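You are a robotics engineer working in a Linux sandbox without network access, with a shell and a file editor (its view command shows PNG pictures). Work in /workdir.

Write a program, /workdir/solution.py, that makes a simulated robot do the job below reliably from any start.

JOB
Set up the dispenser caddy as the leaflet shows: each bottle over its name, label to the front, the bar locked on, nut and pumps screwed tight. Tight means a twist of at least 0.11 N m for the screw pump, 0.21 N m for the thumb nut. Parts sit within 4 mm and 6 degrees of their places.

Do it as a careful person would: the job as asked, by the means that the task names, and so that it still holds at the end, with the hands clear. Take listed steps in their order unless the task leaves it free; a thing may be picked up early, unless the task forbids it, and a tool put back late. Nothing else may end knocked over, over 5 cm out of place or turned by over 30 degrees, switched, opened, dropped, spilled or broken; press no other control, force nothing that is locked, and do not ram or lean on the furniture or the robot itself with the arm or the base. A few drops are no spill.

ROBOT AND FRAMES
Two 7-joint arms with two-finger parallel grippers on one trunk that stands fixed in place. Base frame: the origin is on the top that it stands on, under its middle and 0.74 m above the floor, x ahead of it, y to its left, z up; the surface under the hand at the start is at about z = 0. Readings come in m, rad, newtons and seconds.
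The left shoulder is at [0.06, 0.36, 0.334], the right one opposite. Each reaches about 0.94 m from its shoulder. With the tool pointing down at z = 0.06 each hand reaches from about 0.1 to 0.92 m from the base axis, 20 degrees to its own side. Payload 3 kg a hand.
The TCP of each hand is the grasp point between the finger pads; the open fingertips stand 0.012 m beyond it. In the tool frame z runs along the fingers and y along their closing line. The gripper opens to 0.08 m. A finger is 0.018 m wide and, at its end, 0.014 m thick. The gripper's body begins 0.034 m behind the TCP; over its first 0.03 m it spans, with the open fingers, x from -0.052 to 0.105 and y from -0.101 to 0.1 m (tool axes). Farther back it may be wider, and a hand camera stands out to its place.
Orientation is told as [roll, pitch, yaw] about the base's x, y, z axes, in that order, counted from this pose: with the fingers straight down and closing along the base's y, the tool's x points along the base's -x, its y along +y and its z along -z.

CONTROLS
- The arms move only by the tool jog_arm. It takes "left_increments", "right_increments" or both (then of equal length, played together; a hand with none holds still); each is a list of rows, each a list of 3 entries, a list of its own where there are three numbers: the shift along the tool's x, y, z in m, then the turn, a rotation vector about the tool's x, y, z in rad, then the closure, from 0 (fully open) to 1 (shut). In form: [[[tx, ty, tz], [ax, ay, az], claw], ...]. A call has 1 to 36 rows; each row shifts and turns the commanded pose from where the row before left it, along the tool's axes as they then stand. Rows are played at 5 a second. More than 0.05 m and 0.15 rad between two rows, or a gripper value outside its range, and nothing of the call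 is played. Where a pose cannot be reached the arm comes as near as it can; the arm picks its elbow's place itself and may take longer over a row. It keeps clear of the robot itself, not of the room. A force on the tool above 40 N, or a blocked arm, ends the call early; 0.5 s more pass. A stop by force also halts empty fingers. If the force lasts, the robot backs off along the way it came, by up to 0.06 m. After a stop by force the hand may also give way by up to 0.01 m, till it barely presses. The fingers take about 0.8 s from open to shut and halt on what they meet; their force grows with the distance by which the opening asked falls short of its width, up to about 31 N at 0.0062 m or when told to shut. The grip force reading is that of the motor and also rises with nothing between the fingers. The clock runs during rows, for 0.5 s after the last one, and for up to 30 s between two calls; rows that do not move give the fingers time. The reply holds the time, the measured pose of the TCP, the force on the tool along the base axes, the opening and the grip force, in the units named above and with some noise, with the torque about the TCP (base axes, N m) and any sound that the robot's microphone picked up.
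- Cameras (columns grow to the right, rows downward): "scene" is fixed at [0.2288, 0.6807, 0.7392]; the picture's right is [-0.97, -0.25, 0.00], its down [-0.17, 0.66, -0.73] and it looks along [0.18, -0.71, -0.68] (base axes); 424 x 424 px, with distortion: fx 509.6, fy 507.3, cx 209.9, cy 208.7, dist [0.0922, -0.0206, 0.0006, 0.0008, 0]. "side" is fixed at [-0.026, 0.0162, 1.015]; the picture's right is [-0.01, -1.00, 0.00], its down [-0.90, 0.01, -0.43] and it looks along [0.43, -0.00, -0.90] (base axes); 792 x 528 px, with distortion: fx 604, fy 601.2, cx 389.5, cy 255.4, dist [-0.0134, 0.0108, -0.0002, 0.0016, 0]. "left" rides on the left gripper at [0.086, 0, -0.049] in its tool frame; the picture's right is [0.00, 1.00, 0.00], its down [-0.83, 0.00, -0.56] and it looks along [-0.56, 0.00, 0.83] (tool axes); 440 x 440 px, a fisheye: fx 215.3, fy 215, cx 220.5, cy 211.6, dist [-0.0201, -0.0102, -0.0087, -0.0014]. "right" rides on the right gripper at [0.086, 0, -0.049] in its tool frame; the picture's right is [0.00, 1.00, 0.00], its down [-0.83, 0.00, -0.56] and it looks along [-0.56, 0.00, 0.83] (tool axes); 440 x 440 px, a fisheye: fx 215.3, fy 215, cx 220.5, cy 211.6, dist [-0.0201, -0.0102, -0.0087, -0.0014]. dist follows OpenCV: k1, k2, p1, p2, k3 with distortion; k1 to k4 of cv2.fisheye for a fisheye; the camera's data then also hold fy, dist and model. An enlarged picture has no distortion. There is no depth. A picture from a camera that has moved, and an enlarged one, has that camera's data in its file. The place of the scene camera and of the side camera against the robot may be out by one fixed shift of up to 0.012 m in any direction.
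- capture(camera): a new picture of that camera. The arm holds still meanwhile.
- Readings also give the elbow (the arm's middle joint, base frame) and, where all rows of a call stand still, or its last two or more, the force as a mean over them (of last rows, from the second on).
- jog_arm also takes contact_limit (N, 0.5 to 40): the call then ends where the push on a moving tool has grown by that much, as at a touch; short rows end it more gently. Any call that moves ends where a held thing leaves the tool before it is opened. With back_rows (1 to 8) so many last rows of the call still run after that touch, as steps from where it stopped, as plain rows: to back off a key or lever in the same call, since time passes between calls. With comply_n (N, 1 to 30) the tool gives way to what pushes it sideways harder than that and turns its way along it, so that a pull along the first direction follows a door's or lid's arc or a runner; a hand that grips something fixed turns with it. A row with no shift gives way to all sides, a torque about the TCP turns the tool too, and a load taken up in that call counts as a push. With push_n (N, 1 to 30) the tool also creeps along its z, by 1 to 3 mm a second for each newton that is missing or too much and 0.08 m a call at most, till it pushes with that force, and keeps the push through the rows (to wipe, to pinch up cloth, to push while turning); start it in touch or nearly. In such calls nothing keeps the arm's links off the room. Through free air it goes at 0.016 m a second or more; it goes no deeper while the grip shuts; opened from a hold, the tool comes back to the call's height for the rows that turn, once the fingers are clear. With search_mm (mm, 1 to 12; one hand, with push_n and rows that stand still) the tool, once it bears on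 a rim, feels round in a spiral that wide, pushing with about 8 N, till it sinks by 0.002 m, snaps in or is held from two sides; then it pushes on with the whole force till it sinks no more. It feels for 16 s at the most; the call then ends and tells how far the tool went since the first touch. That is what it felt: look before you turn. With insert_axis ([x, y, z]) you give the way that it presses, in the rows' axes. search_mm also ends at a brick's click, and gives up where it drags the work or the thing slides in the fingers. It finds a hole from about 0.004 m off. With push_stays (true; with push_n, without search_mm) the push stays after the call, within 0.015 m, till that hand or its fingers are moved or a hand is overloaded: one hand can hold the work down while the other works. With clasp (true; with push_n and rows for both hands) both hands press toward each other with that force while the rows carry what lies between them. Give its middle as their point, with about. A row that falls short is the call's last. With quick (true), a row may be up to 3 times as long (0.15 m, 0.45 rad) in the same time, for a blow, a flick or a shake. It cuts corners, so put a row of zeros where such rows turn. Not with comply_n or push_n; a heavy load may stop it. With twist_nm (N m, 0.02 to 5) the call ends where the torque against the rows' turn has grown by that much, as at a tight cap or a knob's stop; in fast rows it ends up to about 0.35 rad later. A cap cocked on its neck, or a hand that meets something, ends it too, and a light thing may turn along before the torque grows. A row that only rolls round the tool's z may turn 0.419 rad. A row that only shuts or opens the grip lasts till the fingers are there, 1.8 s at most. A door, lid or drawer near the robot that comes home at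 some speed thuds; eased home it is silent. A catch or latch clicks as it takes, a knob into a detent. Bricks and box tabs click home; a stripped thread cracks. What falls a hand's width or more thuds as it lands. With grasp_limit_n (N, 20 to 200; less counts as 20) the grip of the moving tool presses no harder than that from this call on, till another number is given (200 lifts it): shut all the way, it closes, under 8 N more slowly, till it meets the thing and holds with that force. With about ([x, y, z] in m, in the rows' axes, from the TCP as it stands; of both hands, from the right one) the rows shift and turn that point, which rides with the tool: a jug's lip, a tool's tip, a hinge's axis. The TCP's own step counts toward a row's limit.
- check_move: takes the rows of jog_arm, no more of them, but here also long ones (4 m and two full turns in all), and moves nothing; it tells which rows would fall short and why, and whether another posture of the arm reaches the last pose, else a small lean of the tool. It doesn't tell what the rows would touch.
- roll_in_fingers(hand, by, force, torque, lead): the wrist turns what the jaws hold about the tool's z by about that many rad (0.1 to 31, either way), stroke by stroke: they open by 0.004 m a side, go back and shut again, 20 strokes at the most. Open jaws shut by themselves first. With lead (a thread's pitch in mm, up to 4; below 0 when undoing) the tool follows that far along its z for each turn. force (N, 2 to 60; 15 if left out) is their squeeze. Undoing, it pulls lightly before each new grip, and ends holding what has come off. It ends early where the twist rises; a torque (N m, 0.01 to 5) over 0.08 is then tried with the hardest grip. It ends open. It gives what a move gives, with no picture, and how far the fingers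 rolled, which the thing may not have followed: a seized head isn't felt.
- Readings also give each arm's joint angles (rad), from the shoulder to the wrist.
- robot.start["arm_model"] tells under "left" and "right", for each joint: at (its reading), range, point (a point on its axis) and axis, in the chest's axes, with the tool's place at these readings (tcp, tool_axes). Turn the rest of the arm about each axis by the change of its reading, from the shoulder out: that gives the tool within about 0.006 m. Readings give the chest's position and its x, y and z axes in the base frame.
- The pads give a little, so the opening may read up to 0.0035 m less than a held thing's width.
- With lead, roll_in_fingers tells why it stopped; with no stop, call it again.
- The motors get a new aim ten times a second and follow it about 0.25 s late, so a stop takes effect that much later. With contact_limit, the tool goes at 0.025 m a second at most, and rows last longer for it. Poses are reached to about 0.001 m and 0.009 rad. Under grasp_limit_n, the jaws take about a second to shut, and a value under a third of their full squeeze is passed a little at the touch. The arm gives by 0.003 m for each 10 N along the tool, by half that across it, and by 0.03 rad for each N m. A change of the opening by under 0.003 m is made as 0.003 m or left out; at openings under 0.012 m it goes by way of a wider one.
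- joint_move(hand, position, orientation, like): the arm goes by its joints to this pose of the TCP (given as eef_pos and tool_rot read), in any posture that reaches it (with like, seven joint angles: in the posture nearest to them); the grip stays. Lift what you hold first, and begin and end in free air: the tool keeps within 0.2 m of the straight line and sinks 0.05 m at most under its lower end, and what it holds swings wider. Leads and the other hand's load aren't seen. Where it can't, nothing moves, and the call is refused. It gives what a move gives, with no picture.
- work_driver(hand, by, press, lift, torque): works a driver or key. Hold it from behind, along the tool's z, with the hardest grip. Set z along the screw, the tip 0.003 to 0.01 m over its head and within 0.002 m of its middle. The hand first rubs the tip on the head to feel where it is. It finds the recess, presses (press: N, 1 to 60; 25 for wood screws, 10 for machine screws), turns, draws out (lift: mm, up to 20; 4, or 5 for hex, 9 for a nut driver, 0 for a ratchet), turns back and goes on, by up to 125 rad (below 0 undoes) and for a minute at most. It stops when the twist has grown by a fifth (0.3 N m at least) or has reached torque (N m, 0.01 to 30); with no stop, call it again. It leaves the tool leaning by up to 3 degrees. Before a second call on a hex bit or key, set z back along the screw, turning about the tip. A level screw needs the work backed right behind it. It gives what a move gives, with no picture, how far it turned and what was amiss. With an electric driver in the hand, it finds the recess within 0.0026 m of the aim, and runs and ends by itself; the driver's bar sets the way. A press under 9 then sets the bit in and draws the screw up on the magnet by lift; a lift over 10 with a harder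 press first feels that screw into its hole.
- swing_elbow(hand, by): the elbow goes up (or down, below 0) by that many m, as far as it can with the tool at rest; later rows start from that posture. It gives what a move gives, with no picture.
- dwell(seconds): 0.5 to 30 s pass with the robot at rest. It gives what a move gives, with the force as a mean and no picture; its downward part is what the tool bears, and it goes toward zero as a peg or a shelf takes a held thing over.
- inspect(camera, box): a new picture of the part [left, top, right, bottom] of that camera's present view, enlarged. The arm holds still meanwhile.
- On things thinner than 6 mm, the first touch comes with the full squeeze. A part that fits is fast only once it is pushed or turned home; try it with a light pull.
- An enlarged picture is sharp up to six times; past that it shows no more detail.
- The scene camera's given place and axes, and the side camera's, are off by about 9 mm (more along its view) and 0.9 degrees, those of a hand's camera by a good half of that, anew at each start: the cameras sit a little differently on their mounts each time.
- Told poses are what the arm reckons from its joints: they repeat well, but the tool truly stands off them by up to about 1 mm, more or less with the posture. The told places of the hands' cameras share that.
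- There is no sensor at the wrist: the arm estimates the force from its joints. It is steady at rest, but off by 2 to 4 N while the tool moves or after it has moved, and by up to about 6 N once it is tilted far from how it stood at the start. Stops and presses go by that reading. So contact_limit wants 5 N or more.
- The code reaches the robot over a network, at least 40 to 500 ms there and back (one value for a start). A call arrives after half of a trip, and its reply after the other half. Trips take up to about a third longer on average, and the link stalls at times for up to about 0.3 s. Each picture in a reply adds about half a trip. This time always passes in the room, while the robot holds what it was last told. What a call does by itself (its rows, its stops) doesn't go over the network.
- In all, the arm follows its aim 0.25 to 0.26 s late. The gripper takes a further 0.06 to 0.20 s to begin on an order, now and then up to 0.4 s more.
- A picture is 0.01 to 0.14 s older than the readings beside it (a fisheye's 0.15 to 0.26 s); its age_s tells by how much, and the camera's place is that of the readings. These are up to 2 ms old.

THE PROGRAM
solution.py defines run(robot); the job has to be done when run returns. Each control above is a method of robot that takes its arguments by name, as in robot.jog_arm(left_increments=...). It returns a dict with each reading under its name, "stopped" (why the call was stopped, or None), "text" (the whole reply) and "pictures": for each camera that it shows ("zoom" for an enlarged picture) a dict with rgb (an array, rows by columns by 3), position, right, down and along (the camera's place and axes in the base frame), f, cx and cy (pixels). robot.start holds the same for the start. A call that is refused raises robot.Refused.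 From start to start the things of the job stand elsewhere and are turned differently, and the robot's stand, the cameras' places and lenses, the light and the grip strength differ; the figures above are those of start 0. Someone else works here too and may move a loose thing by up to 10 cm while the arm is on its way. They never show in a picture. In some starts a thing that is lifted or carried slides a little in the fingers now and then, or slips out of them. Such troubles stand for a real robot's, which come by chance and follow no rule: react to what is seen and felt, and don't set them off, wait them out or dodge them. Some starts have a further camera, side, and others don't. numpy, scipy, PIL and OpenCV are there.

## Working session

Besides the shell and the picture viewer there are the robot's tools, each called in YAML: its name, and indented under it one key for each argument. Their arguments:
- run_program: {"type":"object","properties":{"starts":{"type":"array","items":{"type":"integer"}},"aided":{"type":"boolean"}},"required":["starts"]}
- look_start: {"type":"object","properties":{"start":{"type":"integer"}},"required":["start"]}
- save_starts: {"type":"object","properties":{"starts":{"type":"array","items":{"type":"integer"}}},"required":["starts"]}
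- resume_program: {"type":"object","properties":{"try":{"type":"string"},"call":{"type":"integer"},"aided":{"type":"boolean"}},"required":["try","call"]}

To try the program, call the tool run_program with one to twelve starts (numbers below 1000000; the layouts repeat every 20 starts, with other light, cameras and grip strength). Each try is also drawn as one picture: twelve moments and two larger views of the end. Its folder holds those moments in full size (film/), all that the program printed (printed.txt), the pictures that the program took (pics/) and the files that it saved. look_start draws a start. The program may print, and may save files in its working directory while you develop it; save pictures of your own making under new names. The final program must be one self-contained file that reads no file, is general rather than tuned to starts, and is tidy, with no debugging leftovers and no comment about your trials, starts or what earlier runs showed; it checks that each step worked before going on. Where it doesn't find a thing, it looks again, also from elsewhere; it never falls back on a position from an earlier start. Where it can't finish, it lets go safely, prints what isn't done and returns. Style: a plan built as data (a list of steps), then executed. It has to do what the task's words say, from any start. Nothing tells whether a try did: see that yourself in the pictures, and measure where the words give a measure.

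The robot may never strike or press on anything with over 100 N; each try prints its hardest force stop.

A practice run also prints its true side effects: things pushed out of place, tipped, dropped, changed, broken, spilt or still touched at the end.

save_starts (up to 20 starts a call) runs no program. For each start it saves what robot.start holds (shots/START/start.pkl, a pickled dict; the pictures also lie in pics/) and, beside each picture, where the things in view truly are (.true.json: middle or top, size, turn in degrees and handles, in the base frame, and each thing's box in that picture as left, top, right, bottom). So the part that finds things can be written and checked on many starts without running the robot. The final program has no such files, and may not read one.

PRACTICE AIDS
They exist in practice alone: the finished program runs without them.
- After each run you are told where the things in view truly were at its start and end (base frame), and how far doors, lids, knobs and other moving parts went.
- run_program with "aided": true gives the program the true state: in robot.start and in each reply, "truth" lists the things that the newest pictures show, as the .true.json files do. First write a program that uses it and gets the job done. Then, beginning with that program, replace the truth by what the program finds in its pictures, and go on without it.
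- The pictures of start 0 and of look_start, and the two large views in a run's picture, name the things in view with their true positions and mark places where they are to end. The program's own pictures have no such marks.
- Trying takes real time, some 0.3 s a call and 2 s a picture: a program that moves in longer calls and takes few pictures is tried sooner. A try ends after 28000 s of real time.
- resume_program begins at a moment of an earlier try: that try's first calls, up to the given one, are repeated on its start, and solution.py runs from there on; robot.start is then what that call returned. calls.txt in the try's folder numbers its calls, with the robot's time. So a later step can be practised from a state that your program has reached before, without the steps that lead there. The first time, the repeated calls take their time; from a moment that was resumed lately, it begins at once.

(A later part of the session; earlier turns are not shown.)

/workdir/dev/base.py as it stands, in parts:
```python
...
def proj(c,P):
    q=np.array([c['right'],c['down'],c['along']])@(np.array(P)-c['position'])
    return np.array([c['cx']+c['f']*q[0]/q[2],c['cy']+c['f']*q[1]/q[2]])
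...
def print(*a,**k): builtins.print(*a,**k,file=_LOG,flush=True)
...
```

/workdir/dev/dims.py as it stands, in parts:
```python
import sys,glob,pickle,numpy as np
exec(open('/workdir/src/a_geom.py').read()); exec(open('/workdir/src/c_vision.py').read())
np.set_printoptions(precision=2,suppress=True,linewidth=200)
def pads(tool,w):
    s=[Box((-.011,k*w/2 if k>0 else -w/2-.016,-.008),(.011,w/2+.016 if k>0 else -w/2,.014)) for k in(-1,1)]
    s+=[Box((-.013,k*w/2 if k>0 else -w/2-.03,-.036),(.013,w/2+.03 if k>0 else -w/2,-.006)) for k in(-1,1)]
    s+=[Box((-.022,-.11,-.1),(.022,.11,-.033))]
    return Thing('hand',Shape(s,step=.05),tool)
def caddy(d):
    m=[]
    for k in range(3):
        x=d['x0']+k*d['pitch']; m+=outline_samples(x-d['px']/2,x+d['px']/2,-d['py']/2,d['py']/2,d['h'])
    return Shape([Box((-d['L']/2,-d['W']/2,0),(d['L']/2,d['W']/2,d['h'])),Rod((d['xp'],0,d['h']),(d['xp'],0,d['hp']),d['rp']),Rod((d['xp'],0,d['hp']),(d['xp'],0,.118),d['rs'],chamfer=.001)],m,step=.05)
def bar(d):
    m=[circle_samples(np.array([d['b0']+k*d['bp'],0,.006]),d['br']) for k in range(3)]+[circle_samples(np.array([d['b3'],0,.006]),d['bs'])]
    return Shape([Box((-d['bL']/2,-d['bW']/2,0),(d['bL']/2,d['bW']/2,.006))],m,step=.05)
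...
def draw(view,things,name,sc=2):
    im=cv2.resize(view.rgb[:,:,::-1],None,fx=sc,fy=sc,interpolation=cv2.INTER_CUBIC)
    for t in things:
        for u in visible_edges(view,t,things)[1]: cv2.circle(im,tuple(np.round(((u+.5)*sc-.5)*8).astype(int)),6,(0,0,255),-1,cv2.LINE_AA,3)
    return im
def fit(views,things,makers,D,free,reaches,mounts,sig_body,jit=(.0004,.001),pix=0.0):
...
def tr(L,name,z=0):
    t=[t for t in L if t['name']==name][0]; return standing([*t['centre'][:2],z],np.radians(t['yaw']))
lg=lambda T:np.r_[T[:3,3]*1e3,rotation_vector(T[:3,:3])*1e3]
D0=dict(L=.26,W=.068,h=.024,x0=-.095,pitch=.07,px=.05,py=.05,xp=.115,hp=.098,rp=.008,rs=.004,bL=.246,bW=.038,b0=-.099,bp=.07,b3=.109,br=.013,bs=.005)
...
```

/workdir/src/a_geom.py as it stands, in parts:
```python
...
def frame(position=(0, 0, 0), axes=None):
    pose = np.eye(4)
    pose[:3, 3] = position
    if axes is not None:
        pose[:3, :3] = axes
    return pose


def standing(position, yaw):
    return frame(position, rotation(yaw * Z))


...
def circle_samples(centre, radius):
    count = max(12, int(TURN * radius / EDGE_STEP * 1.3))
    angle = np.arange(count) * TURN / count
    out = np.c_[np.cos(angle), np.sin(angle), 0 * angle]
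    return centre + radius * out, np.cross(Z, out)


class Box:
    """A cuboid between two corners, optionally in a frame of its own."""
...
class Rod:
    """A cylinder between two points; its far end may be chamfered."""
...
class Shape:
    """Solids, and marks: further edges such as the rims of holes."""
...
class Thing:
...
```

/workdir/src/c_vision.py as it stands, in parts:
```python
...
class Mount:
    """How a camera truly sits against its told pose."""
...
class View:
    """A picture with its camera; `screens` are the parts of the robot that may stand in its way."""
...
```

```bash
cd /workdir && mkdir -p old && cp src/a_geom.py src/c_vision.py old/ && sed -i "s#/workdir/src/#/workdir/old/#g" dev/dims.py && cat > dev/dims2.py <<'EOF'
from dims import *
def calib(s):
    L=pickle.load(open(glob.glob(f'/workdir/runs/00[68]_start{s}/log.pkl')[0],'rb')); truth=L['start']['truth']; M={h:Mount() for h in('left','right')}
    views=[View(i['pic'],M[i['hand']],[pads(frame(*i['pose']),i['width'])]) for i in L['items'] if i['tag']=='caddy']
    D=dict(D0,x0=-.096,px=.049,py=.049,xp=.112); things=[Thing('c',caddy(D),tr(truth,'dispenser caddy')),Thing('b',bar(D),tr(truth,'locking bar',.012))]
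    sb=np.array([.01,.01,1e-7,1e-7,1e-7,.05])
    r=fit(views,things,[caddy,bar],D,[],[16,16,12,10,8,6,5,4,3,3,2,2],list(M.values()),sb); print(r,lg(M['left'].error),lg(M['right'].error))
    return M,L
def pump(d):
    return Shape([Rod((0,0,-d['tl']),(0,0,0),d['tr']),Rod((0,0,0),(0,0,d['ch']),d['cr']),Rod((0,0,d['ch']),(0,0,d['h0']),d['sr']),Rod((0,0,d['h0']),(0,0,d['h1']),d['hr'],chamfer=.0015),
       Rod((0,-.008,d['sz']),(0,-d['sl'],d['sz2']),d['spr'])],step=.05)
def stand(d):
    s=[Box((-d['L'],-d['W'],0),(d['L'],d['W'],d['t'])),Box((-d['L2'],-d['W2'],d['z2']),(d['L2'],d['W2'],d['z3']))]
    s+=[Box((a,-d['W3'],d['t']),(b,d['W3'],d['z2'])) for a,b in((-d['L3'],-d['L4']),(d['L4'],d['L3']))]
    return Shape(s,[circle_samples(np.array([x,0,d['z3']]),d['hole']) for x in(-.065,0,.065)],step=.05)
DP=dict(tl=.078,tr=.0025,ch=.02,cr=.015,h0=.029,sr=.004,h1=.041,hr=.01,sz=.037,sz2=.037,sl=.031,spr=.0035,L=.095,W=.045,t=.008,L2=.095,W2=.025,z2=.086,z3=.094,W3=.025,L3=.095,L4=.087,hole=.004)
if __name__=='__main__':
    M,L0=calib(14); pickle.dump({h:M[h].error for h in M},open('/workdir/dev/mount14.pkl','wb'))
    L=pickle.load(open('/workdir/runs/014_start14/log.pkl','rb')); it=L['items']
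    views=[View(i['pic'],M['right'],[pads(frame(*i['pose']),i['width'])]) for i in it]
    D=dict(DP); things=[Thing('p',pump(D),standing((.398,-.2128,.094),np.radians(-86))),Thing('p',pump(D),standing((.412,-.276,.094),np.radians(-78))),Thing('s',stand(D),standing((.412,-.276,0),np.radians(-78)))]
    cv2.imwrite('/workdir/v/a.png',np.hstack([draw(v,things,'') for v in views[:2]]))
    cv2.imwrite('/workdir/v/b.png',cv2.resize(it[3]['pic']['rgb'][:200,:300,::-1],None,fx=3,fy=3))
EOF
cd dev && python3 dims2.py
```

```text
0.28286074846982956 [-0.04 -3.73 -5.29 -5.85  0.46 -1.06] [  1.91  -0.93 -11.02   0.24  -2.12  -2.1 ]
```

View /workdir/v/a.png

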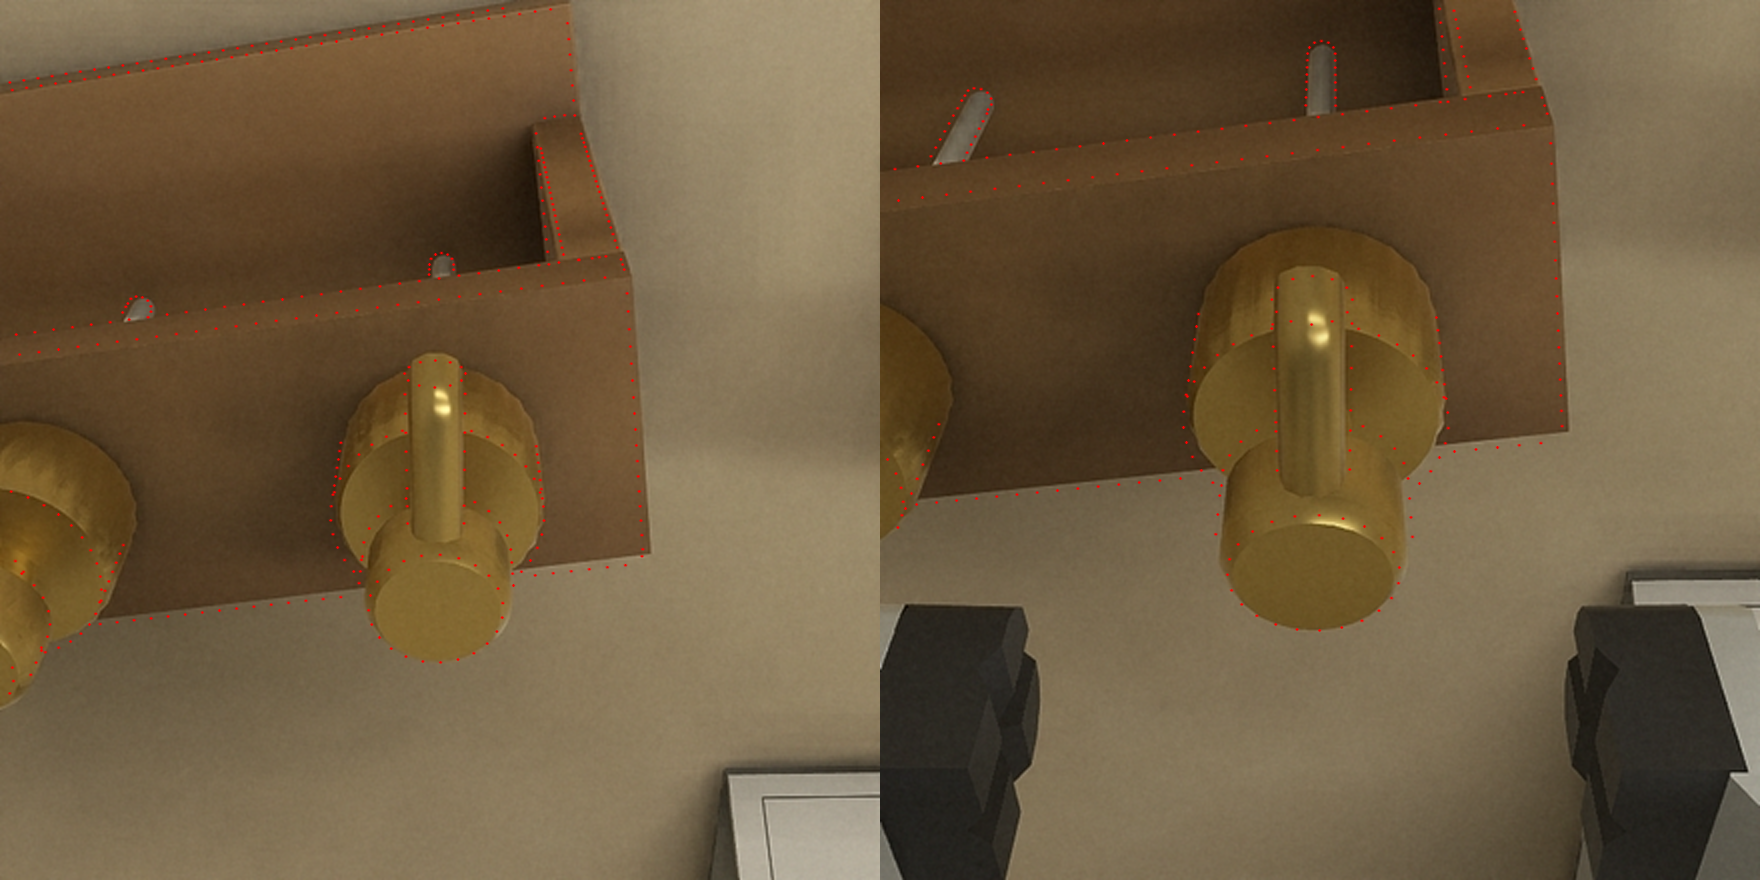

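```bash
cd /workdir && cat > dev/dims3.py <<'EOF'
from dims2 import *
E=pickle.load(open('/workdir/dev/mount14.pkl','rb')); M={h:Mount() for h in E}
for h in E: M[h].error=E[h]
def V(run,k): i=pickle.load(open(f'/workdir/runs/{run}_start14/log.pkl','rb'))['items'][k]; return View(i['pic'],M[i['hand']],[pads(frame(*i['pose']),i['width'])])
def bottle(d): return Shape([Box((-.023,-.023,0),(.023,.023,.091)),Rod((0,0,.091),(0,0,.112),.012)],[circle_samples(Z*.112,.0095)],step=.05)
def nut(d): return Shape([Rod((0,0,0),(0,0,.006),.009),Rod((0,0,.006),(0,0,.021),.015)],step=.05)
b=[Thing('b',bottle(0),standing((.404,.334,0),np.radians(159)))]; n=[Thing('n',nut(0),standing((.261,-.146,0),0))]
hb=[Thing('b',bottle(0),standing((.379,.136,.035),np.radians(-87)))]; hn=[Thing('n',nut(0),standing((.3899,-.0727,.1307),0))]
cv2.imwrite('/workdir/v/a.png',np.vstack([np.hstack([draw(V('009',4),b,''),draw(V('009',5),hb,'')]),np.hstack([draw(V('012',0),n,''),draw(V('012',1),hn,'')])]))
EOF
cd dev && python3 dims3.py
```

```text
(no output)
```

View /workdir/v/a.png

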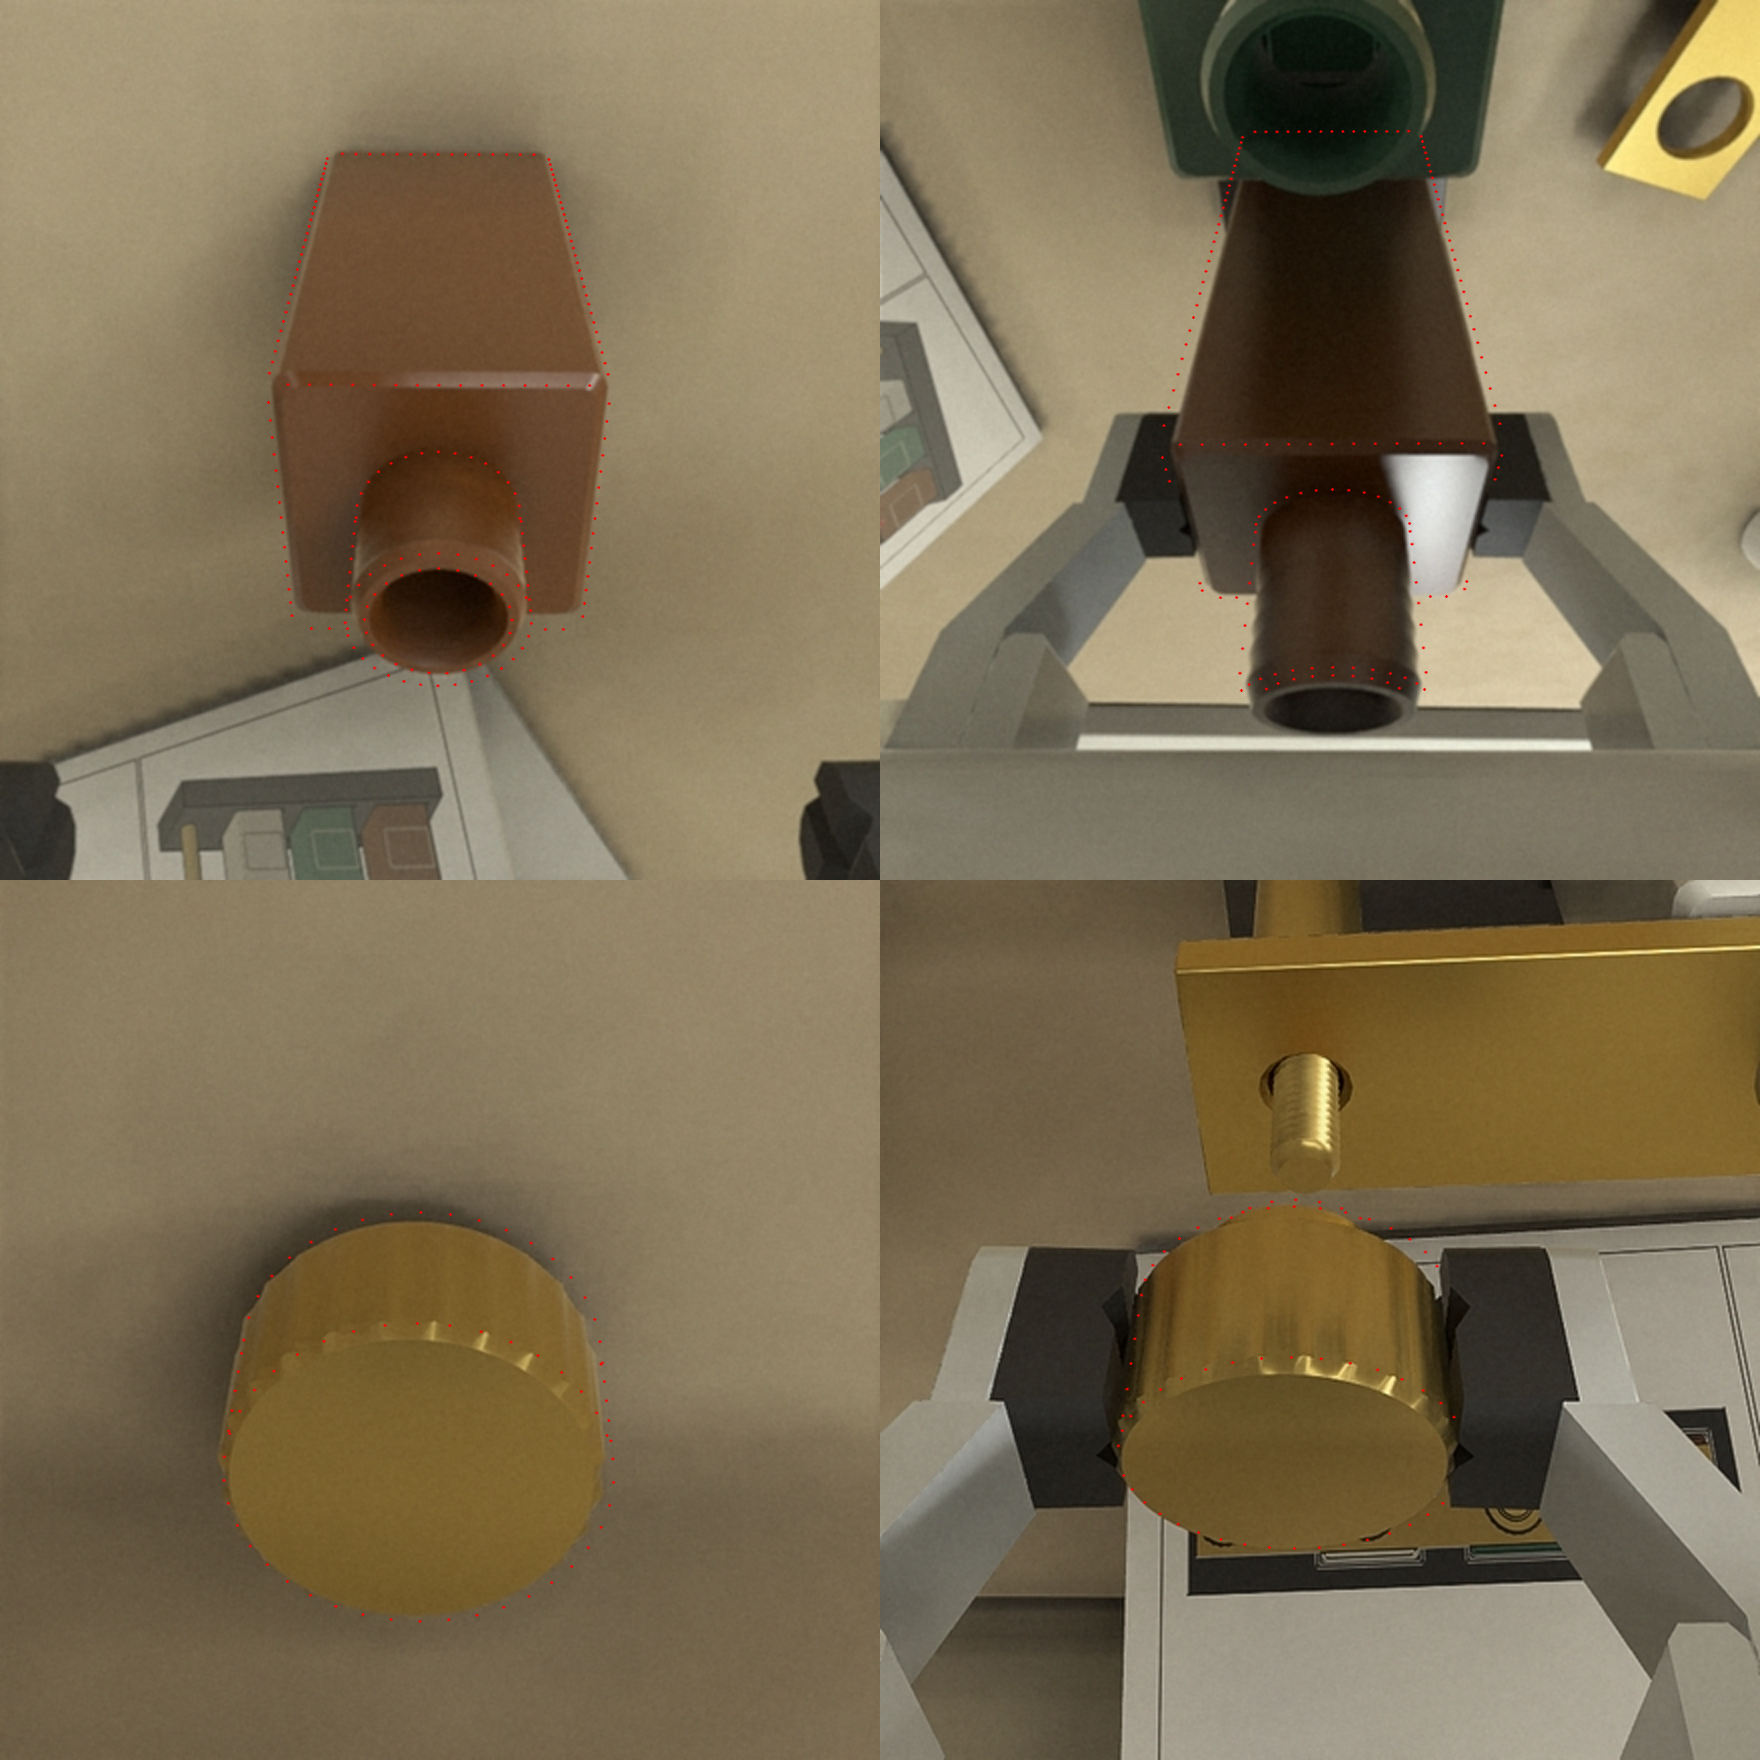

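```bash
cd /workdir && cat > src/a_geom.py <<'EOF'
"""Set up the dispenser caddy: bottles, locking bar, thumb nut and pumps.

The hand cameras find each thing by its coloured silhouette and then place it by its edges.
The job is a list of steps (PLAN, at the end); every step is checked before the next begins.
Lengths are in metres, angles in radians, poses are 4 x 4 matrices.
"""
import itertools
from dataclasses import dataclass, field
from functools import cached_property, lru_cache

import cv2
import numpy as np
from scipy.optimize import least_squares
from scipy.spatial import ConvexHull
from scipy.spatial.transform import Rotation

# ------------------------------------------------------------------- poses

X, Y, Z = np.eye(3)
TURN = 2 * np.pi
HALF, QUARTER = TURN / 2, TURN / 4


def rotation(vector):
    return cv2.Rodrigues(np.array(vector, float))[0]


def rotation_vector(matrix):
    return Rotation.from_matrix(matrix).as_rotvec()


def frame(position=(0, 0, 0), axes=None):
    pose = np.eye(4)
    pose[:3, 3] = position
    if axes is not None:
        pose[:3, :3] = axes
    return pose


def spin(vector):
    return frame(axes=rotation(vector))


def standing(position, yaw):
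    return frame(position, rotation(yaw * Z))


def inverse(pose):
    return frame(-pose[:3, :3].T @ pose[:3, 3], pose[:3, :3].T)


def apply(pose, points):
    return np.asarray(points, float) @ pose[:3, :3].T + pose[:3, 3]


def shifted(pose, offset):
    return frame(pose[:3, 3] + offset, pose[:3, :3])


def nudged(pose, step, pivot):
    """The pose turned by step[3:] about a pivot and shifted by step[:3], in base axes."""
    turn = rotation(step[3:])
    return frame(pivot + turn @ (pose[:3, 3] - pivot) + step[:3], turn @ pose[:3, :3])


def step_between(a, b, pivot):
    """The step that nudges pose a into pose b."""
    change = b @ inverse(a)
    return np.r_[apply(change, pivot) - pivot, rotation_vector(change[:3, :3])]


def separation(a, b):
    """Distance and angle between two poses."""
    step = step_between(a, b, a[:3, 3])
    return np.linalg.norm(step[:3]), np.linalg.norm(step[3:])


def between(a, b, length, angle):
    """Poses on the straight way from a (left out) to b, at most this length and angle apart."""
    step = step_between(a, b, a[:3, 3])
    count = int(max(np.linalg.norm(step[:3]) / length, np.linalg.norm(step[3:]) / angle)) + 1
    return [nudged(a, step * (i + 1) / count, a[:3, 3]) for i in range(count)]


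def along_path(poses, length, angle):
    return [pose for a, b in zip(poses, poses[1:]) for pose in between(a, b, length, angle)]


def wrap(angle):
    return (angle + HALF) % TURN - HALF


def heading(vector):
    return np.arctan2(vector[1], vector[0])


def compass(angle):
    return np.array([np.cos(angle), np.sin(angle), 0.0])


def angles(count):
    return np.arange(count) * TURN / count


def tilt_of(pose):
    return np.arccos(np.clip(pose[2, 2], -1, 1))


def unit(vector):
    return vector / (np.linalg.norm(vector, axis=-1, keepdims=True) + 1e-12)


# ------------------------------------------------------------------ shapes


def edge_samples(a, b, one_face, other_face):
    """Rows of point, direction and the normals of the two faces, about every 3 mm of an edge."""
    count = int(np.linalg.norm(b - a) / 0.003 + 0.6) or 1
    share = (np.arange(count)[:, None] + 0.5) / count
    return np.hstack([a + share * (b - a), np.tile(np.r_[unit(b - a), one_face, other_face], (count, 1))])


class Solid:
    """A convex body: the hull of some corners."""

    def __init__(self, corners, colour=None):
        self.corners, self.colour = np.array(corners, float), colour
        self.hull = ConvexHull(self.corners)
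        planes = np.unique(self.hull.equations.round(6) + 0.0, axis=0)
        self.normals, self.offsets = planes[:, :3], planes[:, 3]
        self.middle = self.corners.mean(0)
        self.radius = np.linalg.norm(self.corners - self.middle, axis=1).max()

    def moved(self, pose):
        return Solid(apply(pose, self.corners), self.colour)

    def distance(self, points):
        """At most the true distance of each point; below zero inside."""
        return (points @ self.normals.T + self.offsets).max(-1)

    def entry(self, eye, rays, margin):
        """How far each unit ray runs until it enters the body, grown by a margin."""
        depth = np.full(len(rays), np.inf)
        towards = self.middle - eye
        near = np.flatnonzero(towards @ towards - (rays @ towards) ** 2 < (self.radius + 2 * abs(margin)) ** 2)
        rate = rays[near] @ self.normals.T + 1e-12
        crossing = (margin - self.normals @ eye - self.offsets) / rate
        enter = np.where(rate < 0, crossing, -np.inf).max(1)
        leave = np.where(rate > 0, crossing, np.inf).min(1)
        depth[near] = np.where((enter < leave) & (leave > 0), enter, np.inf)
        return depth

    def edges(self):
        normals = self.hull.equations[:, :3]
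        for face, (corners, neighbours) in enumerate(zip(self.hull.simplices, self.hull.neighbors)):
            for k, other in enumerate(neighbours):
                if other > face and normals[face] @ normals[other] < 0.9999:
                    yield edge_samples(*self.corners[np.delete(corners, k)], normals[face], normals[other])

    def skin(self, spacing):
        points = []
        for triangle in self.corners[self.hull.simplices]:
            count = int(np.linalg.norm(triangle - triangle[[1, 2, 0]], axis=1).max() / spacing) + 1
            i, j = np.triu_indices(count + 1)
            points.append(np.c_[i, j - i, count - j] / count @ triangle)
        points = np.vstack([self.corners] + points)
        return points[np.unique((points / spacing).round(), axis=0, return_index=True)[1]]


def box(xs, ys, zs, colour=None, bevel=0.0):
    """A cuboid; each extent is a pair, or a single number for a half width."""
    low, high = np.array([extent if np.ndim(extent) else (-extent, extent) for extent in (xs, ys, zs)]).T
    signs = np.array(list(itertools.product((-1, 1), repeat=3)))
    corners = [(low + high) / 2 + signs * ((high - low) / 2 - bevel * (1 - axis)) for axis in np.eye(3)]
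    return Solid(np.unique(np.vstack(corners), axis=0), colour)


def ring(radius, z, x=0.0, sides=24):
    return np.array([(x, 0, z) + radius * compass(angle) for angle in angles(sides)])


def lathe(profile, colour=None, x=0.0, sides=24):
    """A round body about an upright axis, from pairs of radius and height."""
    return Solid(np.vstack([ring(radius, z, x, sides) for radius, z in profile]), colour)


def rod(radius, bottom, top, colour=None, x=0.0, sides=24):
    return lathe([(radius, bottom), (radius, top)], colour, x, sides)


class Shape:
    """Solids, the rims of their openings (corners and facing) and holes that one can see through."""

    def __init__(self, solids, rims=(), holes=(), spacing=0.004):
        self.solids, self.rims, self.holes, self.spacing = list(solids), list(rims), list(holes), spacing
        self.corners = np.vstack([solid.corners for solid in self.solids])
        self.low, self.high = self.corners.min(0), self.corners.max(0)
        self.middle = (self.low + self.high) / 2
        self.radius = np.linalg.norm(self.corners - self.middle, axis=1).max()
        self.colours = list(dict.fromkeys(solid.colour for solid in self.solids))

    @cached_property
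    def skin(self):
        return np.vstack([solid.skin(self.spacing) for solid in self.solids])

    @cached_property
    def edge_table(self):
        rims = [edge_samples(corners[i - 1], corners[i], facing, 0 * Z)
                for corners, facing in self.rims for i in range(len(corners))]
        return np.vstack(rims + [edge for solid in self.solids for edge in solid.edges()])

    def distance(self, points):
        return np.min([solid.distance(points) for solid in self.solids], 0)

    def entry(self, eye, rays, margin):
        return np.min([solid.entry(eye, rays, margin) for solid in self.solids], 0)

    def edges(self, eye):
        """Points and directions of the edges that an eye sees, and which of them are outlines."""
        points, along, one_face, other_face = np.split(self.edge_table, 4, axis=1)
        one, other = [np.sum((eye - points) * face, 1) > 0 for face in (one_face, other_face)]
        outline = one != other
        index = np.flatnonzero(outline | one & (np.sum(one_face * other_face, 1) < 0.85))
        depth = np.linalg.norm(points[index] - eye, axis=1)
        index = index[self.entry(eye, unit(points[index] - eye), -0.0002) > depth]
        return points[index], along[index], outline[index]


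@dataclass(eq=False)
class Thing:
    shape: Shape
    pose: np.ndarray = None

    @property
    def middle(self):
        return apply(self.pose, self.shape.middle)

    def entry(self, eye, rays, margin):
        return self.shape.entry(apply(inverse(self.pose), eye), rays @ self.pose[:3, :3], margin)


EOF
cat > src/b_models.py <<'EOF'
# ------------------------------------------------------------------ models
# Each thing stands on its own z = 0; x runs along the caddy towards the post, -y is the front.

POCKETS = {'shampoo': -0.096, 'conditioner': -0.026, 'body wash': 0.044}
POST = 0.112
POCKET_FLOOR, CADDY_TOP, POST_TOP, BAR_TOP, STUD_TOP = 0.008, 0.024, 0.098, 0.104, 0.118
BAR_MIDDLE = 0.003
COLLAR_TIGHT, COLLAR_LOOSE, NECK_TOP = 0.108, 0.114, 0.120
TUBE = 0.078
STAND_HOLES, STAND_TOP = (-0.065, 0.0, 0.065), 0.094
LABEL = ((-0.017, 0.017), (0.029, 0.066))
BOTTLE_HALF = 0.023


def square(half, z, x):
    return np.array([(x + i * half, j * half, z) for i, j in ((-1, -1), (1, -1), (1, 1), (-1, 1))])


def caddy_shape():
    stud = lathe([(0.0039, POST_TOP), (0.0039, STUD_TOP - 0.001), (0.003, STUD_TOP)], 'brass', POST, 16)
    return Shape([box(0.13, 0.034, (0, CADDY_TOP), 'dark'), rod(0.008, CADDY_TOP, POST_TOP, 'brass', POST), stud],
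                 [(square(0.0245, CADDY_TOP, x), Z) for x in POCKETS.values()])


def bottle_shape(colour):
    return Shape([box(BOTTLE_HALF, BOTTLE_HALF, (0, 0.090), colour, 0.0015),
                  lathe([(0.011, 0.090), (0.0114, 0.110), (0.0103, 0.112)], colour)], [(ring(0.0088, 0.112), Z)])


def bar_shape():
    holes = [(0.013, x - BAR_MIDDLE) for x in POCKETS.values()] + [(0.0048, POST - BAR_MIDDLE)]
    return Shape([box(0.123, 0.019, (0, 0.006), 'brass')],
                 [(ring(radius, z, x), facing) for radius, x in holes for z, facing in ((0, -Z), (0.006, Z))],
                 [ring(radius - 0.001, 0.003, x) for radius, x in holes])


def nut_shape():
    wheel = lathe([(0.014, 0.007), (0.0148, 0.008), (0.0148, 0.020), (0.014, 0.021)], 'brass')
    return Shape([wheel, rod(0.009, 0, 0.007, 'brass')], [(ring(0.0045, 0), -Z)])


def pump_shape():
    """Its z = 0 is the underside of the collar."""
    collar = lathe([(0.0146, 0), (0.0146, 0.0192), (0.0138, 0.020)], 'brass')
    head = lathe([(0.0085, 0.029), (0.0097, 0.0305), (0.0097, 0.0395), (0.0082, 0.041)], 'brass')
    spout = rod(0.0034, 0.008, 0.0305, 'brass', sides=12).moved(frame(0.0365 * Z, rotation(QUARTER * X)))
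    nozzle = rod(0.003, 0.029, 0.0375, 'brass', sides=12).moved(frame(-0.030 * Y))
    return Shape([collar, rod(0.004, 0.020, 0.029, 'brass', sides=12), head, spout, nozzle,
                  rod(0.0025, -TUBE, 0, 'white', sides=12)], spacing=0.003)


def stand_shape():
    walls = [box(xs, 0.024, (0.008, 0.086), 'wood') for xs in ((-0.095, -0.086), (0.086, 0.095))]
    return Shape([box(0.095, 0.045, (0, 0.008), 'wood'), box(0.095, 0.024, (0.086, STAND_TOP), 'wood')] + walls,
                 [(ring(0.004, STAND_TOP, x, 12), Z) for x in STAND_HOLES])


def rest_shape():
    ends = [box(xs, 0.026, (0, 0.012), 'wood') for xs in ((-0.0745, -0.0665), (0.0665, 0.0745))]
    return Shape([box(0.0665, 0.004, (0, 0.012), 'wood')] + ends)


def leaflet_shape():
    board = box(0.21, (0, 0.003), (0, 0.323), 'print').moved(frame(-0.096 * Y, rotation(-0.611 * X)))
    return Shape([board], spacing=0.01)


@lru_cache(None)
def hand_shape(millimetres):
    """The gripper at an opening, in the tool's frame."""
    solids = [box(0.021, 0.101, (-0.055, -0.034)), box(0.032, 0.103, (-0.108, -0.048)),
              box((-0.052, -0.03), 0.03, (-0.092, -0.046)), box((0.074, 0.106), 0.015, (-0.078, -0.04)),
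              box((0.03, 0.09), 0.009, (-0.13, -0.066)), rod(0.052, -0.26, -0.105, sides=12)]
    for side in (-1, 1):
        def slab(half, inner, outer, z):
            return [(x, side * (millimetres / 2000 + y), z) for x in (-half, half) for y in (inner, outer)]
        solids += [Solid(slab(0.009, 0, 0.014, 0.012) + slab(0.009, 0, 0.015, -0.007)),
                   Solid(slab(0.0095, 0.007, 0.016, -0.004) + slab(0.0105, 0.017, 0.032, -0.022)),
                   Solid(slab(0.0105, 0.011, 0.032, -0.022) + slab(0.0105, 0.011, 0.034, -0.036))]
    return Shape(solids)


def hand_at(pose, opening):
    return Thing(hand_shape(round(opening * 1000)), pose)


def robot_body(shoulders):
    """The feet of both arms and the mast between them."""
    foot = Shape([rod(0.07, 0, 0.42, sides=12), box((-0.155, 0.04), 0.095, (0, 0.11))], spacing=0.012)
    mast = Shape([rod(0.055, 0, 0.04, sides=12), box((-0.04, 0.045), 0.035, (0, 0.7))], spacing=0.008)
    return [Thing(foot, frame(shoulder * (1, 1, 0))) for shoulder in shoulders] + [Thing(mast, frame())]


EOF
cat > src/c_vision.py <<'EOF'
# ---------------------------------------------------------------- pictures

# Each material is a line through colours: red and blue against green, and brightness,
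# all as logarithms and counted from the colour of the table.
PALETTE = {
    'table': [(0.01, -0.02, -0.8), (0, 0, -0.2), (-0.01, 0.015, 0.25)],
    'dark': [(-0.03, 0.10, -1.9), (-0.045, 0.13, -0.6)],
    'white': [(-0.04, 0.07, -0.3), (-0.06, 0.10, 0.1), (-0.09, 0.16, 0.45)],
    'green': [(-0.2, -0.1, -0.9), (-0.5, -0.1, -1.2), (-0.3, 0.04, -0.55), (-0.19, 0.15, 0.0)],
    'brown': [(0.3, -0.2, -1.9), (0.42, -0.45, -1.2), (0.27, -0.15, -0.75), (0.18, 0.02, -0.5), (0.04, 0.14, -0.05)],
    'wood': [(0.11, -0.08, -0.1), (0.17, -0.22, -0.55), (0.16, -0.27, -1.1)],
    'brass': [(0.16, -0.62, -0.9), (0.08, -0.42, -0.3), (0.03, -0.33, 0.35), (-0.1, -0.15, 0.6), (-0.12, 0.15, 0.85)],
}
COLOUR_SPREAD = np.array([0.035, 0.045, 0.2], np.float32)
TABLE_POINTS = np.array([(x, y, 0) for x in np.arange(0.12, 0.5, 0.008) for y in np.arange(-0.52, 0.62, 0.008)])


def classify(colours):
    """For each material, how likely each colour belongs to it."""
    colours, distances = colours / COLOUR_SPREAD, []
    for line in PALETTE.values():
        line, pieces = np.array(line, np.float32) / COLOUR_SPREAD, []
        for a, b in zip(line, line[1:]):
            share = np.clip((colours - a) @ (b - a) / ((b - a) @ (b - a)), 0, 1)
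            pieces.append(np.linalg.norm(colours - a - share[..., None] * (b - a), axis=-1))
        distances.append(np.min(pieces, 0))
    odds = np.exp(-2 * (distances - np.min(distances, 0)))
    likely = dict(zip(PALETTE, odds / odds.sum(0)))
    likely['print'] = likely['white'] + 0.5 * (1 - likely['white'] - likely['table'])
    return likely


def sample(image, pixels):
    pixels = pixels.astype(np.float32)
    return cv2.remap(image, pixels[..., 0], pixels[..., 1], cv2.INTER_LINEAR, borderMode=cv2.BORDER_REPLICATE)


class Mount:
    """How a camera truly sits against its told pose."""

    def __init__(self):
        self.error = np.eye(4)


class View:
    """A picture with its camera. Screens are parts of the robot in its way; detail is an enlarged part of it."""

    def __init__(self, picture, mount, screens):
        self.rgb = np.asarray(picture['rgb'], np.float32)
        axes = np.c_[picture['right'], picture['down'], picture['along']]
        self.told = frame(picture['position'], Rotation.from_matrix(axes).as_matrix())
        self.focal = np.array([picture['f'], picture.get('fy', picture['f'])], float)
        self.centre = np.array([picture['cx'], picture['cy']], float)
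        self.size = np.array(self.rgb.shape[1::-1])
        self.fisheye = picture['dist'] if picture.get('model') == 'fisheye' else None
        self.mount, self.screens, self.detail = mount, screens, None

    @property
    def pose(self):
        return self.told @ self.mount.error

    @property
    def eye(self):
        return self.pose[:3, 3]

    @cached_property
    def smooth(self):
        return cv2.GaussianBlur(np.log(self.rgb + 30), (0, 0), 0.7)

    @cached_property
    def materials(self):
        logs = np.log(cv2.GaussianBlur(self.rgb, (0, 0), 0.7) + 6)
        colours = np.dstack([logs[..., 0] - logs[..., 1], logs[..., 2] - logs[..., 1], logs.mean(2)])
        table = sample(colours, self.project(TABLE_POINTS[self.sees(TABLE_POINTS)])[None])[0]
        alike = np.abs(table[:, :2] - np.median(table[:, :2], 0)).sum(1)
        return classify(colours - np.median(table[alike <= np.median(alike)], 0))

    def pixels(self, local):
        """Pixels of points in the camera's frame."""
        off = np.hypot(local[..., 0], local[..., 1]) + 1e-12
        if self.fisheye is None:
            bent = off / np.maximum(local[..., 2], 1e-4)
        else:
            angle = np.minimum(np.arctan2(off, local[..., 2]), 1.3)
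            bent = angle * (1 + sum(k * angle ** (2 * i + 2) for i, k in enumerate(self.fisheye)))
        return self.centre + self.focal * local[..., :2] * (bent / off)[..., None]

    def project(self, points):
        return self.pixels(apply(inverse(self.pose), points))

    def shows(self, pixels):
        inside = ((pixels >= 3) & (pixels <= self.size - 4)).all(-1)
        if self.fisheye is not None:
            inside &= np.linalg.norm(pixels - self.centre, axis=-1) < self.size[0] / 2 - 5
        return inside

    def sees(self, points, things=()):
        """Which points are in the picture and behind neither these things nor the robot."""
        rays, depth = unit(points - self.eye), np.linalg.norm(points - self.eye, axis=1)
        seen = self.shows(self.project(points))
        for others, margin in ((things, -0.0003), (self.screens, 0.001)):
            for other in others:
                seen[seen] = other.entry(self.eye, rays[seen], margin) > depth[seen]
        return seen


# ------------------------------------------------------------- silhouettes


class Window:
    """A small pinhole picture of a ball of space: what each pixel gains if a new thing explains it.

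    A pixel gains 1 where it has the new thing's colour and nothing known accounts for that, and
    loses 1 where it shows the table or a known thing that the new thing would have to hide.
    """

    def __init__(self, view, scene, colours, centre=None, radius=np.inf, size=112):
        axes, half = view.pose[:3, :3], 1.55
        distance = 0.4 if centre is None else np.linalg.norm(centre - view.eye)
        if distance > 1.3 * radius:
            forward = unit(centre - view.eye)
            right = unit(np.cross(axes[:, 1], forward))
            axes, half = np.c_[right, np.cross(forward, right), forward], radius / np.sqrt(distance ** 2 - radius ** 2)
        self.pose, self.size, self.focal = frame(view.eye, axes), size, size / 2 / half
        line = (np.arange(size) - (size - 1) / 2) / self.focal
        local = unit(np.dstack(np.meshgrid(line, line) + (np.ones((size, size)),)))
        self.rays = local @ axes.T
        pixels = view.pixels(self.rays @ view.pose[:3, :3])
        seen = {name: sample(image, pixels) for name, image in view.materials.items()}
        explained, depth = self.explain(seen, scene, view.screens)
        behind = depth > distance + min(radius, 1.0) - 0.02
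        area = local[..., 2] ** 3 * (distance / self.focal) ** 2 * view.shows(pixels)
        likely = np.dstack([seen[colour] for colour in colours])
        gain = likely - explained[..., None]
        self.gain = (np.where(behind[..., None], gain, np.maximum(gain, 0)) * area[..., None]).astype(np.float32)
        self.fresh = np.where(area[..., None] > 0, np.where(behind[..., None], gain, np.maximum(gain, 0)), 0)
        self.open = (area * (behind | (likely.max(2) > explained))).astype(np.float32)
        self.match = (likely * self.open[..., None]).astype(np.float32)

    def explain(self, seen, scene, screens):
        """How well the known scene accounts for each pixel, and the depth of the thing that does."""
        eye, rays = self.pose[:3, 3], self.rays.reshape(-1, 3)
        ground = eye - rays * eye[2] / np.minimum(rays[:, 2:], -1e-3)
        explained = np.where(scene.on_table(ground), seen['table'].ravel(), 1.0)
        depth = np.full(len(rays), np.inf)
        for thing in scene.things + screens:
            own_eye, own_rays = apply(inverse(thing.pose), eye), rays @ thing.pose[:3, :3]
            for solid in thing.shape.solids:
                entry = solid.entry(own_eye, own_rays, 0.001 if solid.colour else 0.002)
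                hit = entry < np.inf
                fits = seen[solid.colour].ravel()[hit] if solid.colour not in (None, 'print') else 1.0
                explained[hit] = np.maximum(explained[hit], fits)
                depth[hit] = np.minimum(depth[hit], entry[hit])
        return explained.reshape(self.size, -1), depth.reshape(self.size, -1)

    def project(self, points):
        local = apply(inverse(self.pose), points)
        return (self.size - 1) / 2 + self.focal * local[..., :2] / np.maximum(local[..., 2:], 0.004)

    def paint(self, shape, pose):
        """The shape's silhouette, one layer for each of its colours."""
        canvas = np.zeros(self.gain.shape, np.float32)
        eye = apply(inverse(pose), self.pose[:3, 3])
        solids = sorted(shape.solids, key=lambda solid: -np.linalg.norm(solid.middle - eye))
        patches = [(solid.corners, [float(colour == solid.colour) for colour in shape.colours]) for solid in solids]
        patches += [(hole, 0) for hole in shape.holes]
        pixels = (16 * self.project(apply(pose, np.vstack([corners for corners, _ in patches])))).astype(np.int32)
        first = 0
        for corners, paint in patches:
            cv2.fillConvexPoly(canvas, cv2.convexHull(pixels[first:first + len(corners)]), paint, shift=4)
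            first += len(corners)
        return canvas


class Evidence:
    """What some views say about a shape near a place."""

    def __init__(self, shape, centre, views, scene, reach=0.03):
        self.shape, self.centre = shape, centre
        size = 96 if shape.radius < 0.08 else 176
        self.windows = [Window(view, scene, shape.colours, centre, shape.radius + reach, size) for view in views]
        self.windows = [window for window in self.windows if window.open.any()]

    def score(self, pose):
        return sum(np.vdot(window.paint(self.shape, pose), window.gain) for window in self.windows)

    def cover(self, pose):
        """The share of the silhouette's unhidden part that has the right colour."""
        masks = [window.paint(self.shape, pose) for window in self.windows]
        match = sum(np.vdot(mask, window.match) for mask, window in zip(masks, self.windows))
        return match / (sum(np.vdot(mask.sum(2), window.open) for mask, window in zip(masks, self.windows)) + 1e-5)

    def climb(self, pose, freedom, rounds=14):
        """Improve a pose by random steps that shrink; the columns of freedom span the first steps."""
        random, best = np.random.default_rng(0), self.score(pose)
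        for scale in np.geomspace(1, 0.1, rounds):
            for step in scale * random.normal(size=(16, 6)) * (random.random((16, 6)) < 0.6) @ freedom.T:
                trial = nudged(pose, step, apply(pose, self.shape.middle))
                score = self.score(trial)
                if score > best:
                    pose, best = trial, score
        return best, pose


def seeds(shape, rests, views, scene, count=30000):
    """Promising poses: ways to rest (any way at all, if none are given) laid on pixels of the shape's colour."""
    random = np.random.default_rng(0)
    marks = [(point, shape.colours.index(solid.colour)) for solid in shape.solids for point in solid.skin(shape.spacing)]
    points, layers = map(np.array, zip(*[marks[i] for i in random.permutation(len(marks))[:48]]))
    windows = [Window(view, scene, shape.colours, size=400) for view in views]
    spots = [np.c_[window.rays[window.fresh[..., 0] > 0.5], np.zeros(((window.fresh[..., 0] > 0.5).sum(), 3)) + window.pose[:3, 3]]
             for window in windows]
    spots = np.vstack(spots)
    spots = spots[spots[:, 2] < -0.2]
    if not len(spots):
        return []
    weight = -spots[:, 2] ** 3
    rays, eyes = np.split(spots[random.choice(len(spots), count, p=weight / weight.sum())], 2, axis=1)
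    anchors = random.choice(points[layers == 0], count)
    if rests:
        ways = np.array(rests)[random.integers(len(rests), size=count)]
        axes = Rotation.from_rotvec(random.uniform(0, TURN, (count, 1)) * Z).as_matrix() @ ways[:, :3, :3]
        anchors = np.einsum('nij,nj->ni', axes, anchors)
        heights = anchors[:, 2] + ways[:, 2, 3]
    else:
        axes = Rotation.from_quat(random.normal(size=(count, 4))).as_matrix()
        anchors = np.einsum('nij,nj->ni', axes, anchors)
        heights = random.uniform(0, 0.14, count)
    origins = eyes + rays * ((heights - eyes[:, 2]) / rays[:, 2])[:, None] - anchors
    placed = np.einsum('nij,kj->nki', axes, points) + origins[:, None]
    score = np.where(scene.on_table(origins) & (placed[..., 2].min(1) > -0.004), 0.0, -np.inf)
    for window in windows:
        pixels = np.clip(window.project(placed).round().astype(int), 0, window.size - 1)
        score += window.fresh[pixels[..., 1], pixels[..., 0], layers].mean(1)
    chosen = []
    for i in np.argsort(-score)[:600]:
        if score[i] > 0 and all(np.abs(placed[i] - placed[k]).max() > 0.006 + 0.15 * shape.radius for k in chosen):
            chosen.append(i)
    return [frame(origins[i], axes[i]) for i in chosen[:40]]


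# ------------------------------------------------------------------- edges


def visible_edges(view, thing, scene):
    """Base-frame points of the edges that a view shows, their pixels and normals there, and which are outlines."""
    points, along, outline = thing.shape.edges(apply(inverse(thing.pose), view.eye))
    points, along = apply(thing.pose, points), along @ thing.pose[:3, :3].T
    keep = view.sees(points, scene.things) & (np.abs(np.sum(unit(points - view.eye) * along, 1)) < 0.96)
    pixels = view.project(points[keep])
    tangents = unit(view.project(points[keep] + 1e-4 * along[keep]) - pixels)
    return points[keep], pixels, tangents[:, ::-1] * [-1, 1], outline[keep]


def nearest_edges(view, pixels, normals, reach):
    """For each pixel: the offset along its normal to the likeliest edge, and how clear that edge is."""
    offsets = np.arange(-reach - 1, reach + 1.25, 0.5)
    line = pixels[:, None] + offsets[None, :, None] * normals[:, None]
    tangents = (normals[:, ::-1] * [1, -1])[:, None]
    profile = np.mean([sample(view.smooth, line + k * tangents) for k in (-2, -1, 0, 1, 2)], 0)
    contrast = np.linalg.norm(profile[:, 2:] - profile[:, :-2], axis=2)
    before, here, after, offsets = contrast[:, :-2], contrast[:, 1:-1], contrast[:, 2:], offsets[2:-2]
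    merit = np.where((here >= before) & (here > after), here / (here + 0.1), 0) * np.exp(-0.7 * (offsets / reach) ** 2)
    best = (np.arange(len(pixels)), merit.argmax(1))
    bend = np.maximum(2 * here[best] - before[best] - after[best], 1e-6)
    offset = offsets[best[1]] + 0.25 * np.clip((after[best] - before[best]) / bend, -1, 1)
    return offset, np.where(merit[best] > 0, np.clip((here[best] - 0.015) / 0.06, 0, 1), 0)


def fit_edges(thing, views, scene, freedom):
    """Move a thing within its freedom onto the edges in the views.

    Returns the share of its outline that was found, and the information on its six coordinates.
    """
    start, details = thing.pose, [view.detail or view for view in views]
    rounds = [(views, 2.5, 0), (views, 2, 0), (details, 4, 0), (details, 3, 0.3), (details, 2.5, 0.3), (details, 2, 0.3)]
    for pictures, reach, crease_weight in rounds:
        information, pull, found = np.zeros((6, 6)), np.zeros(6), [np.zeros(3)]
        for view in pictures:
            points, pixels, normals, outline = visible_edges(view, thing, scene)
            if len(points) > 2:
                offset, clear = nearest_edges(view, pixels, normals, reach)
                weight = clear * np.where(outline, 1, crease_weight) / (1 + (2 * offset / reach) ** 2) ** 2
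                slope = np.array([np.sum((view.project(points + 1e-6 * axis) - pixels) * normals, 1) / 1e-6
                                  for axis in np.eye(3)]).T
                jacobian = np.c_[slope, np.cross(points - thing.middle, slope)]
                information += jacobian.T @ (jacobian * weight[:, None])
                pull += jacobian.T @ (weight * offset)
                found.append((clear * (np.abs(offset) < 1.5))[outline])
        drift = np.linalg.pinv(freedom) @ step_between(start, thing.pose, apply(start, thing.shape.middle))
        step = freedom @ np.linalg.solve(freedom.T @ information @ freedom + np.eye(6), freedom.T @ pull - drift)
        thing.pose = nudged(thing.pose, step, thing.middle)
    return np.concatenate(found).mean(), information


EOF
```

```text
(no output)
```

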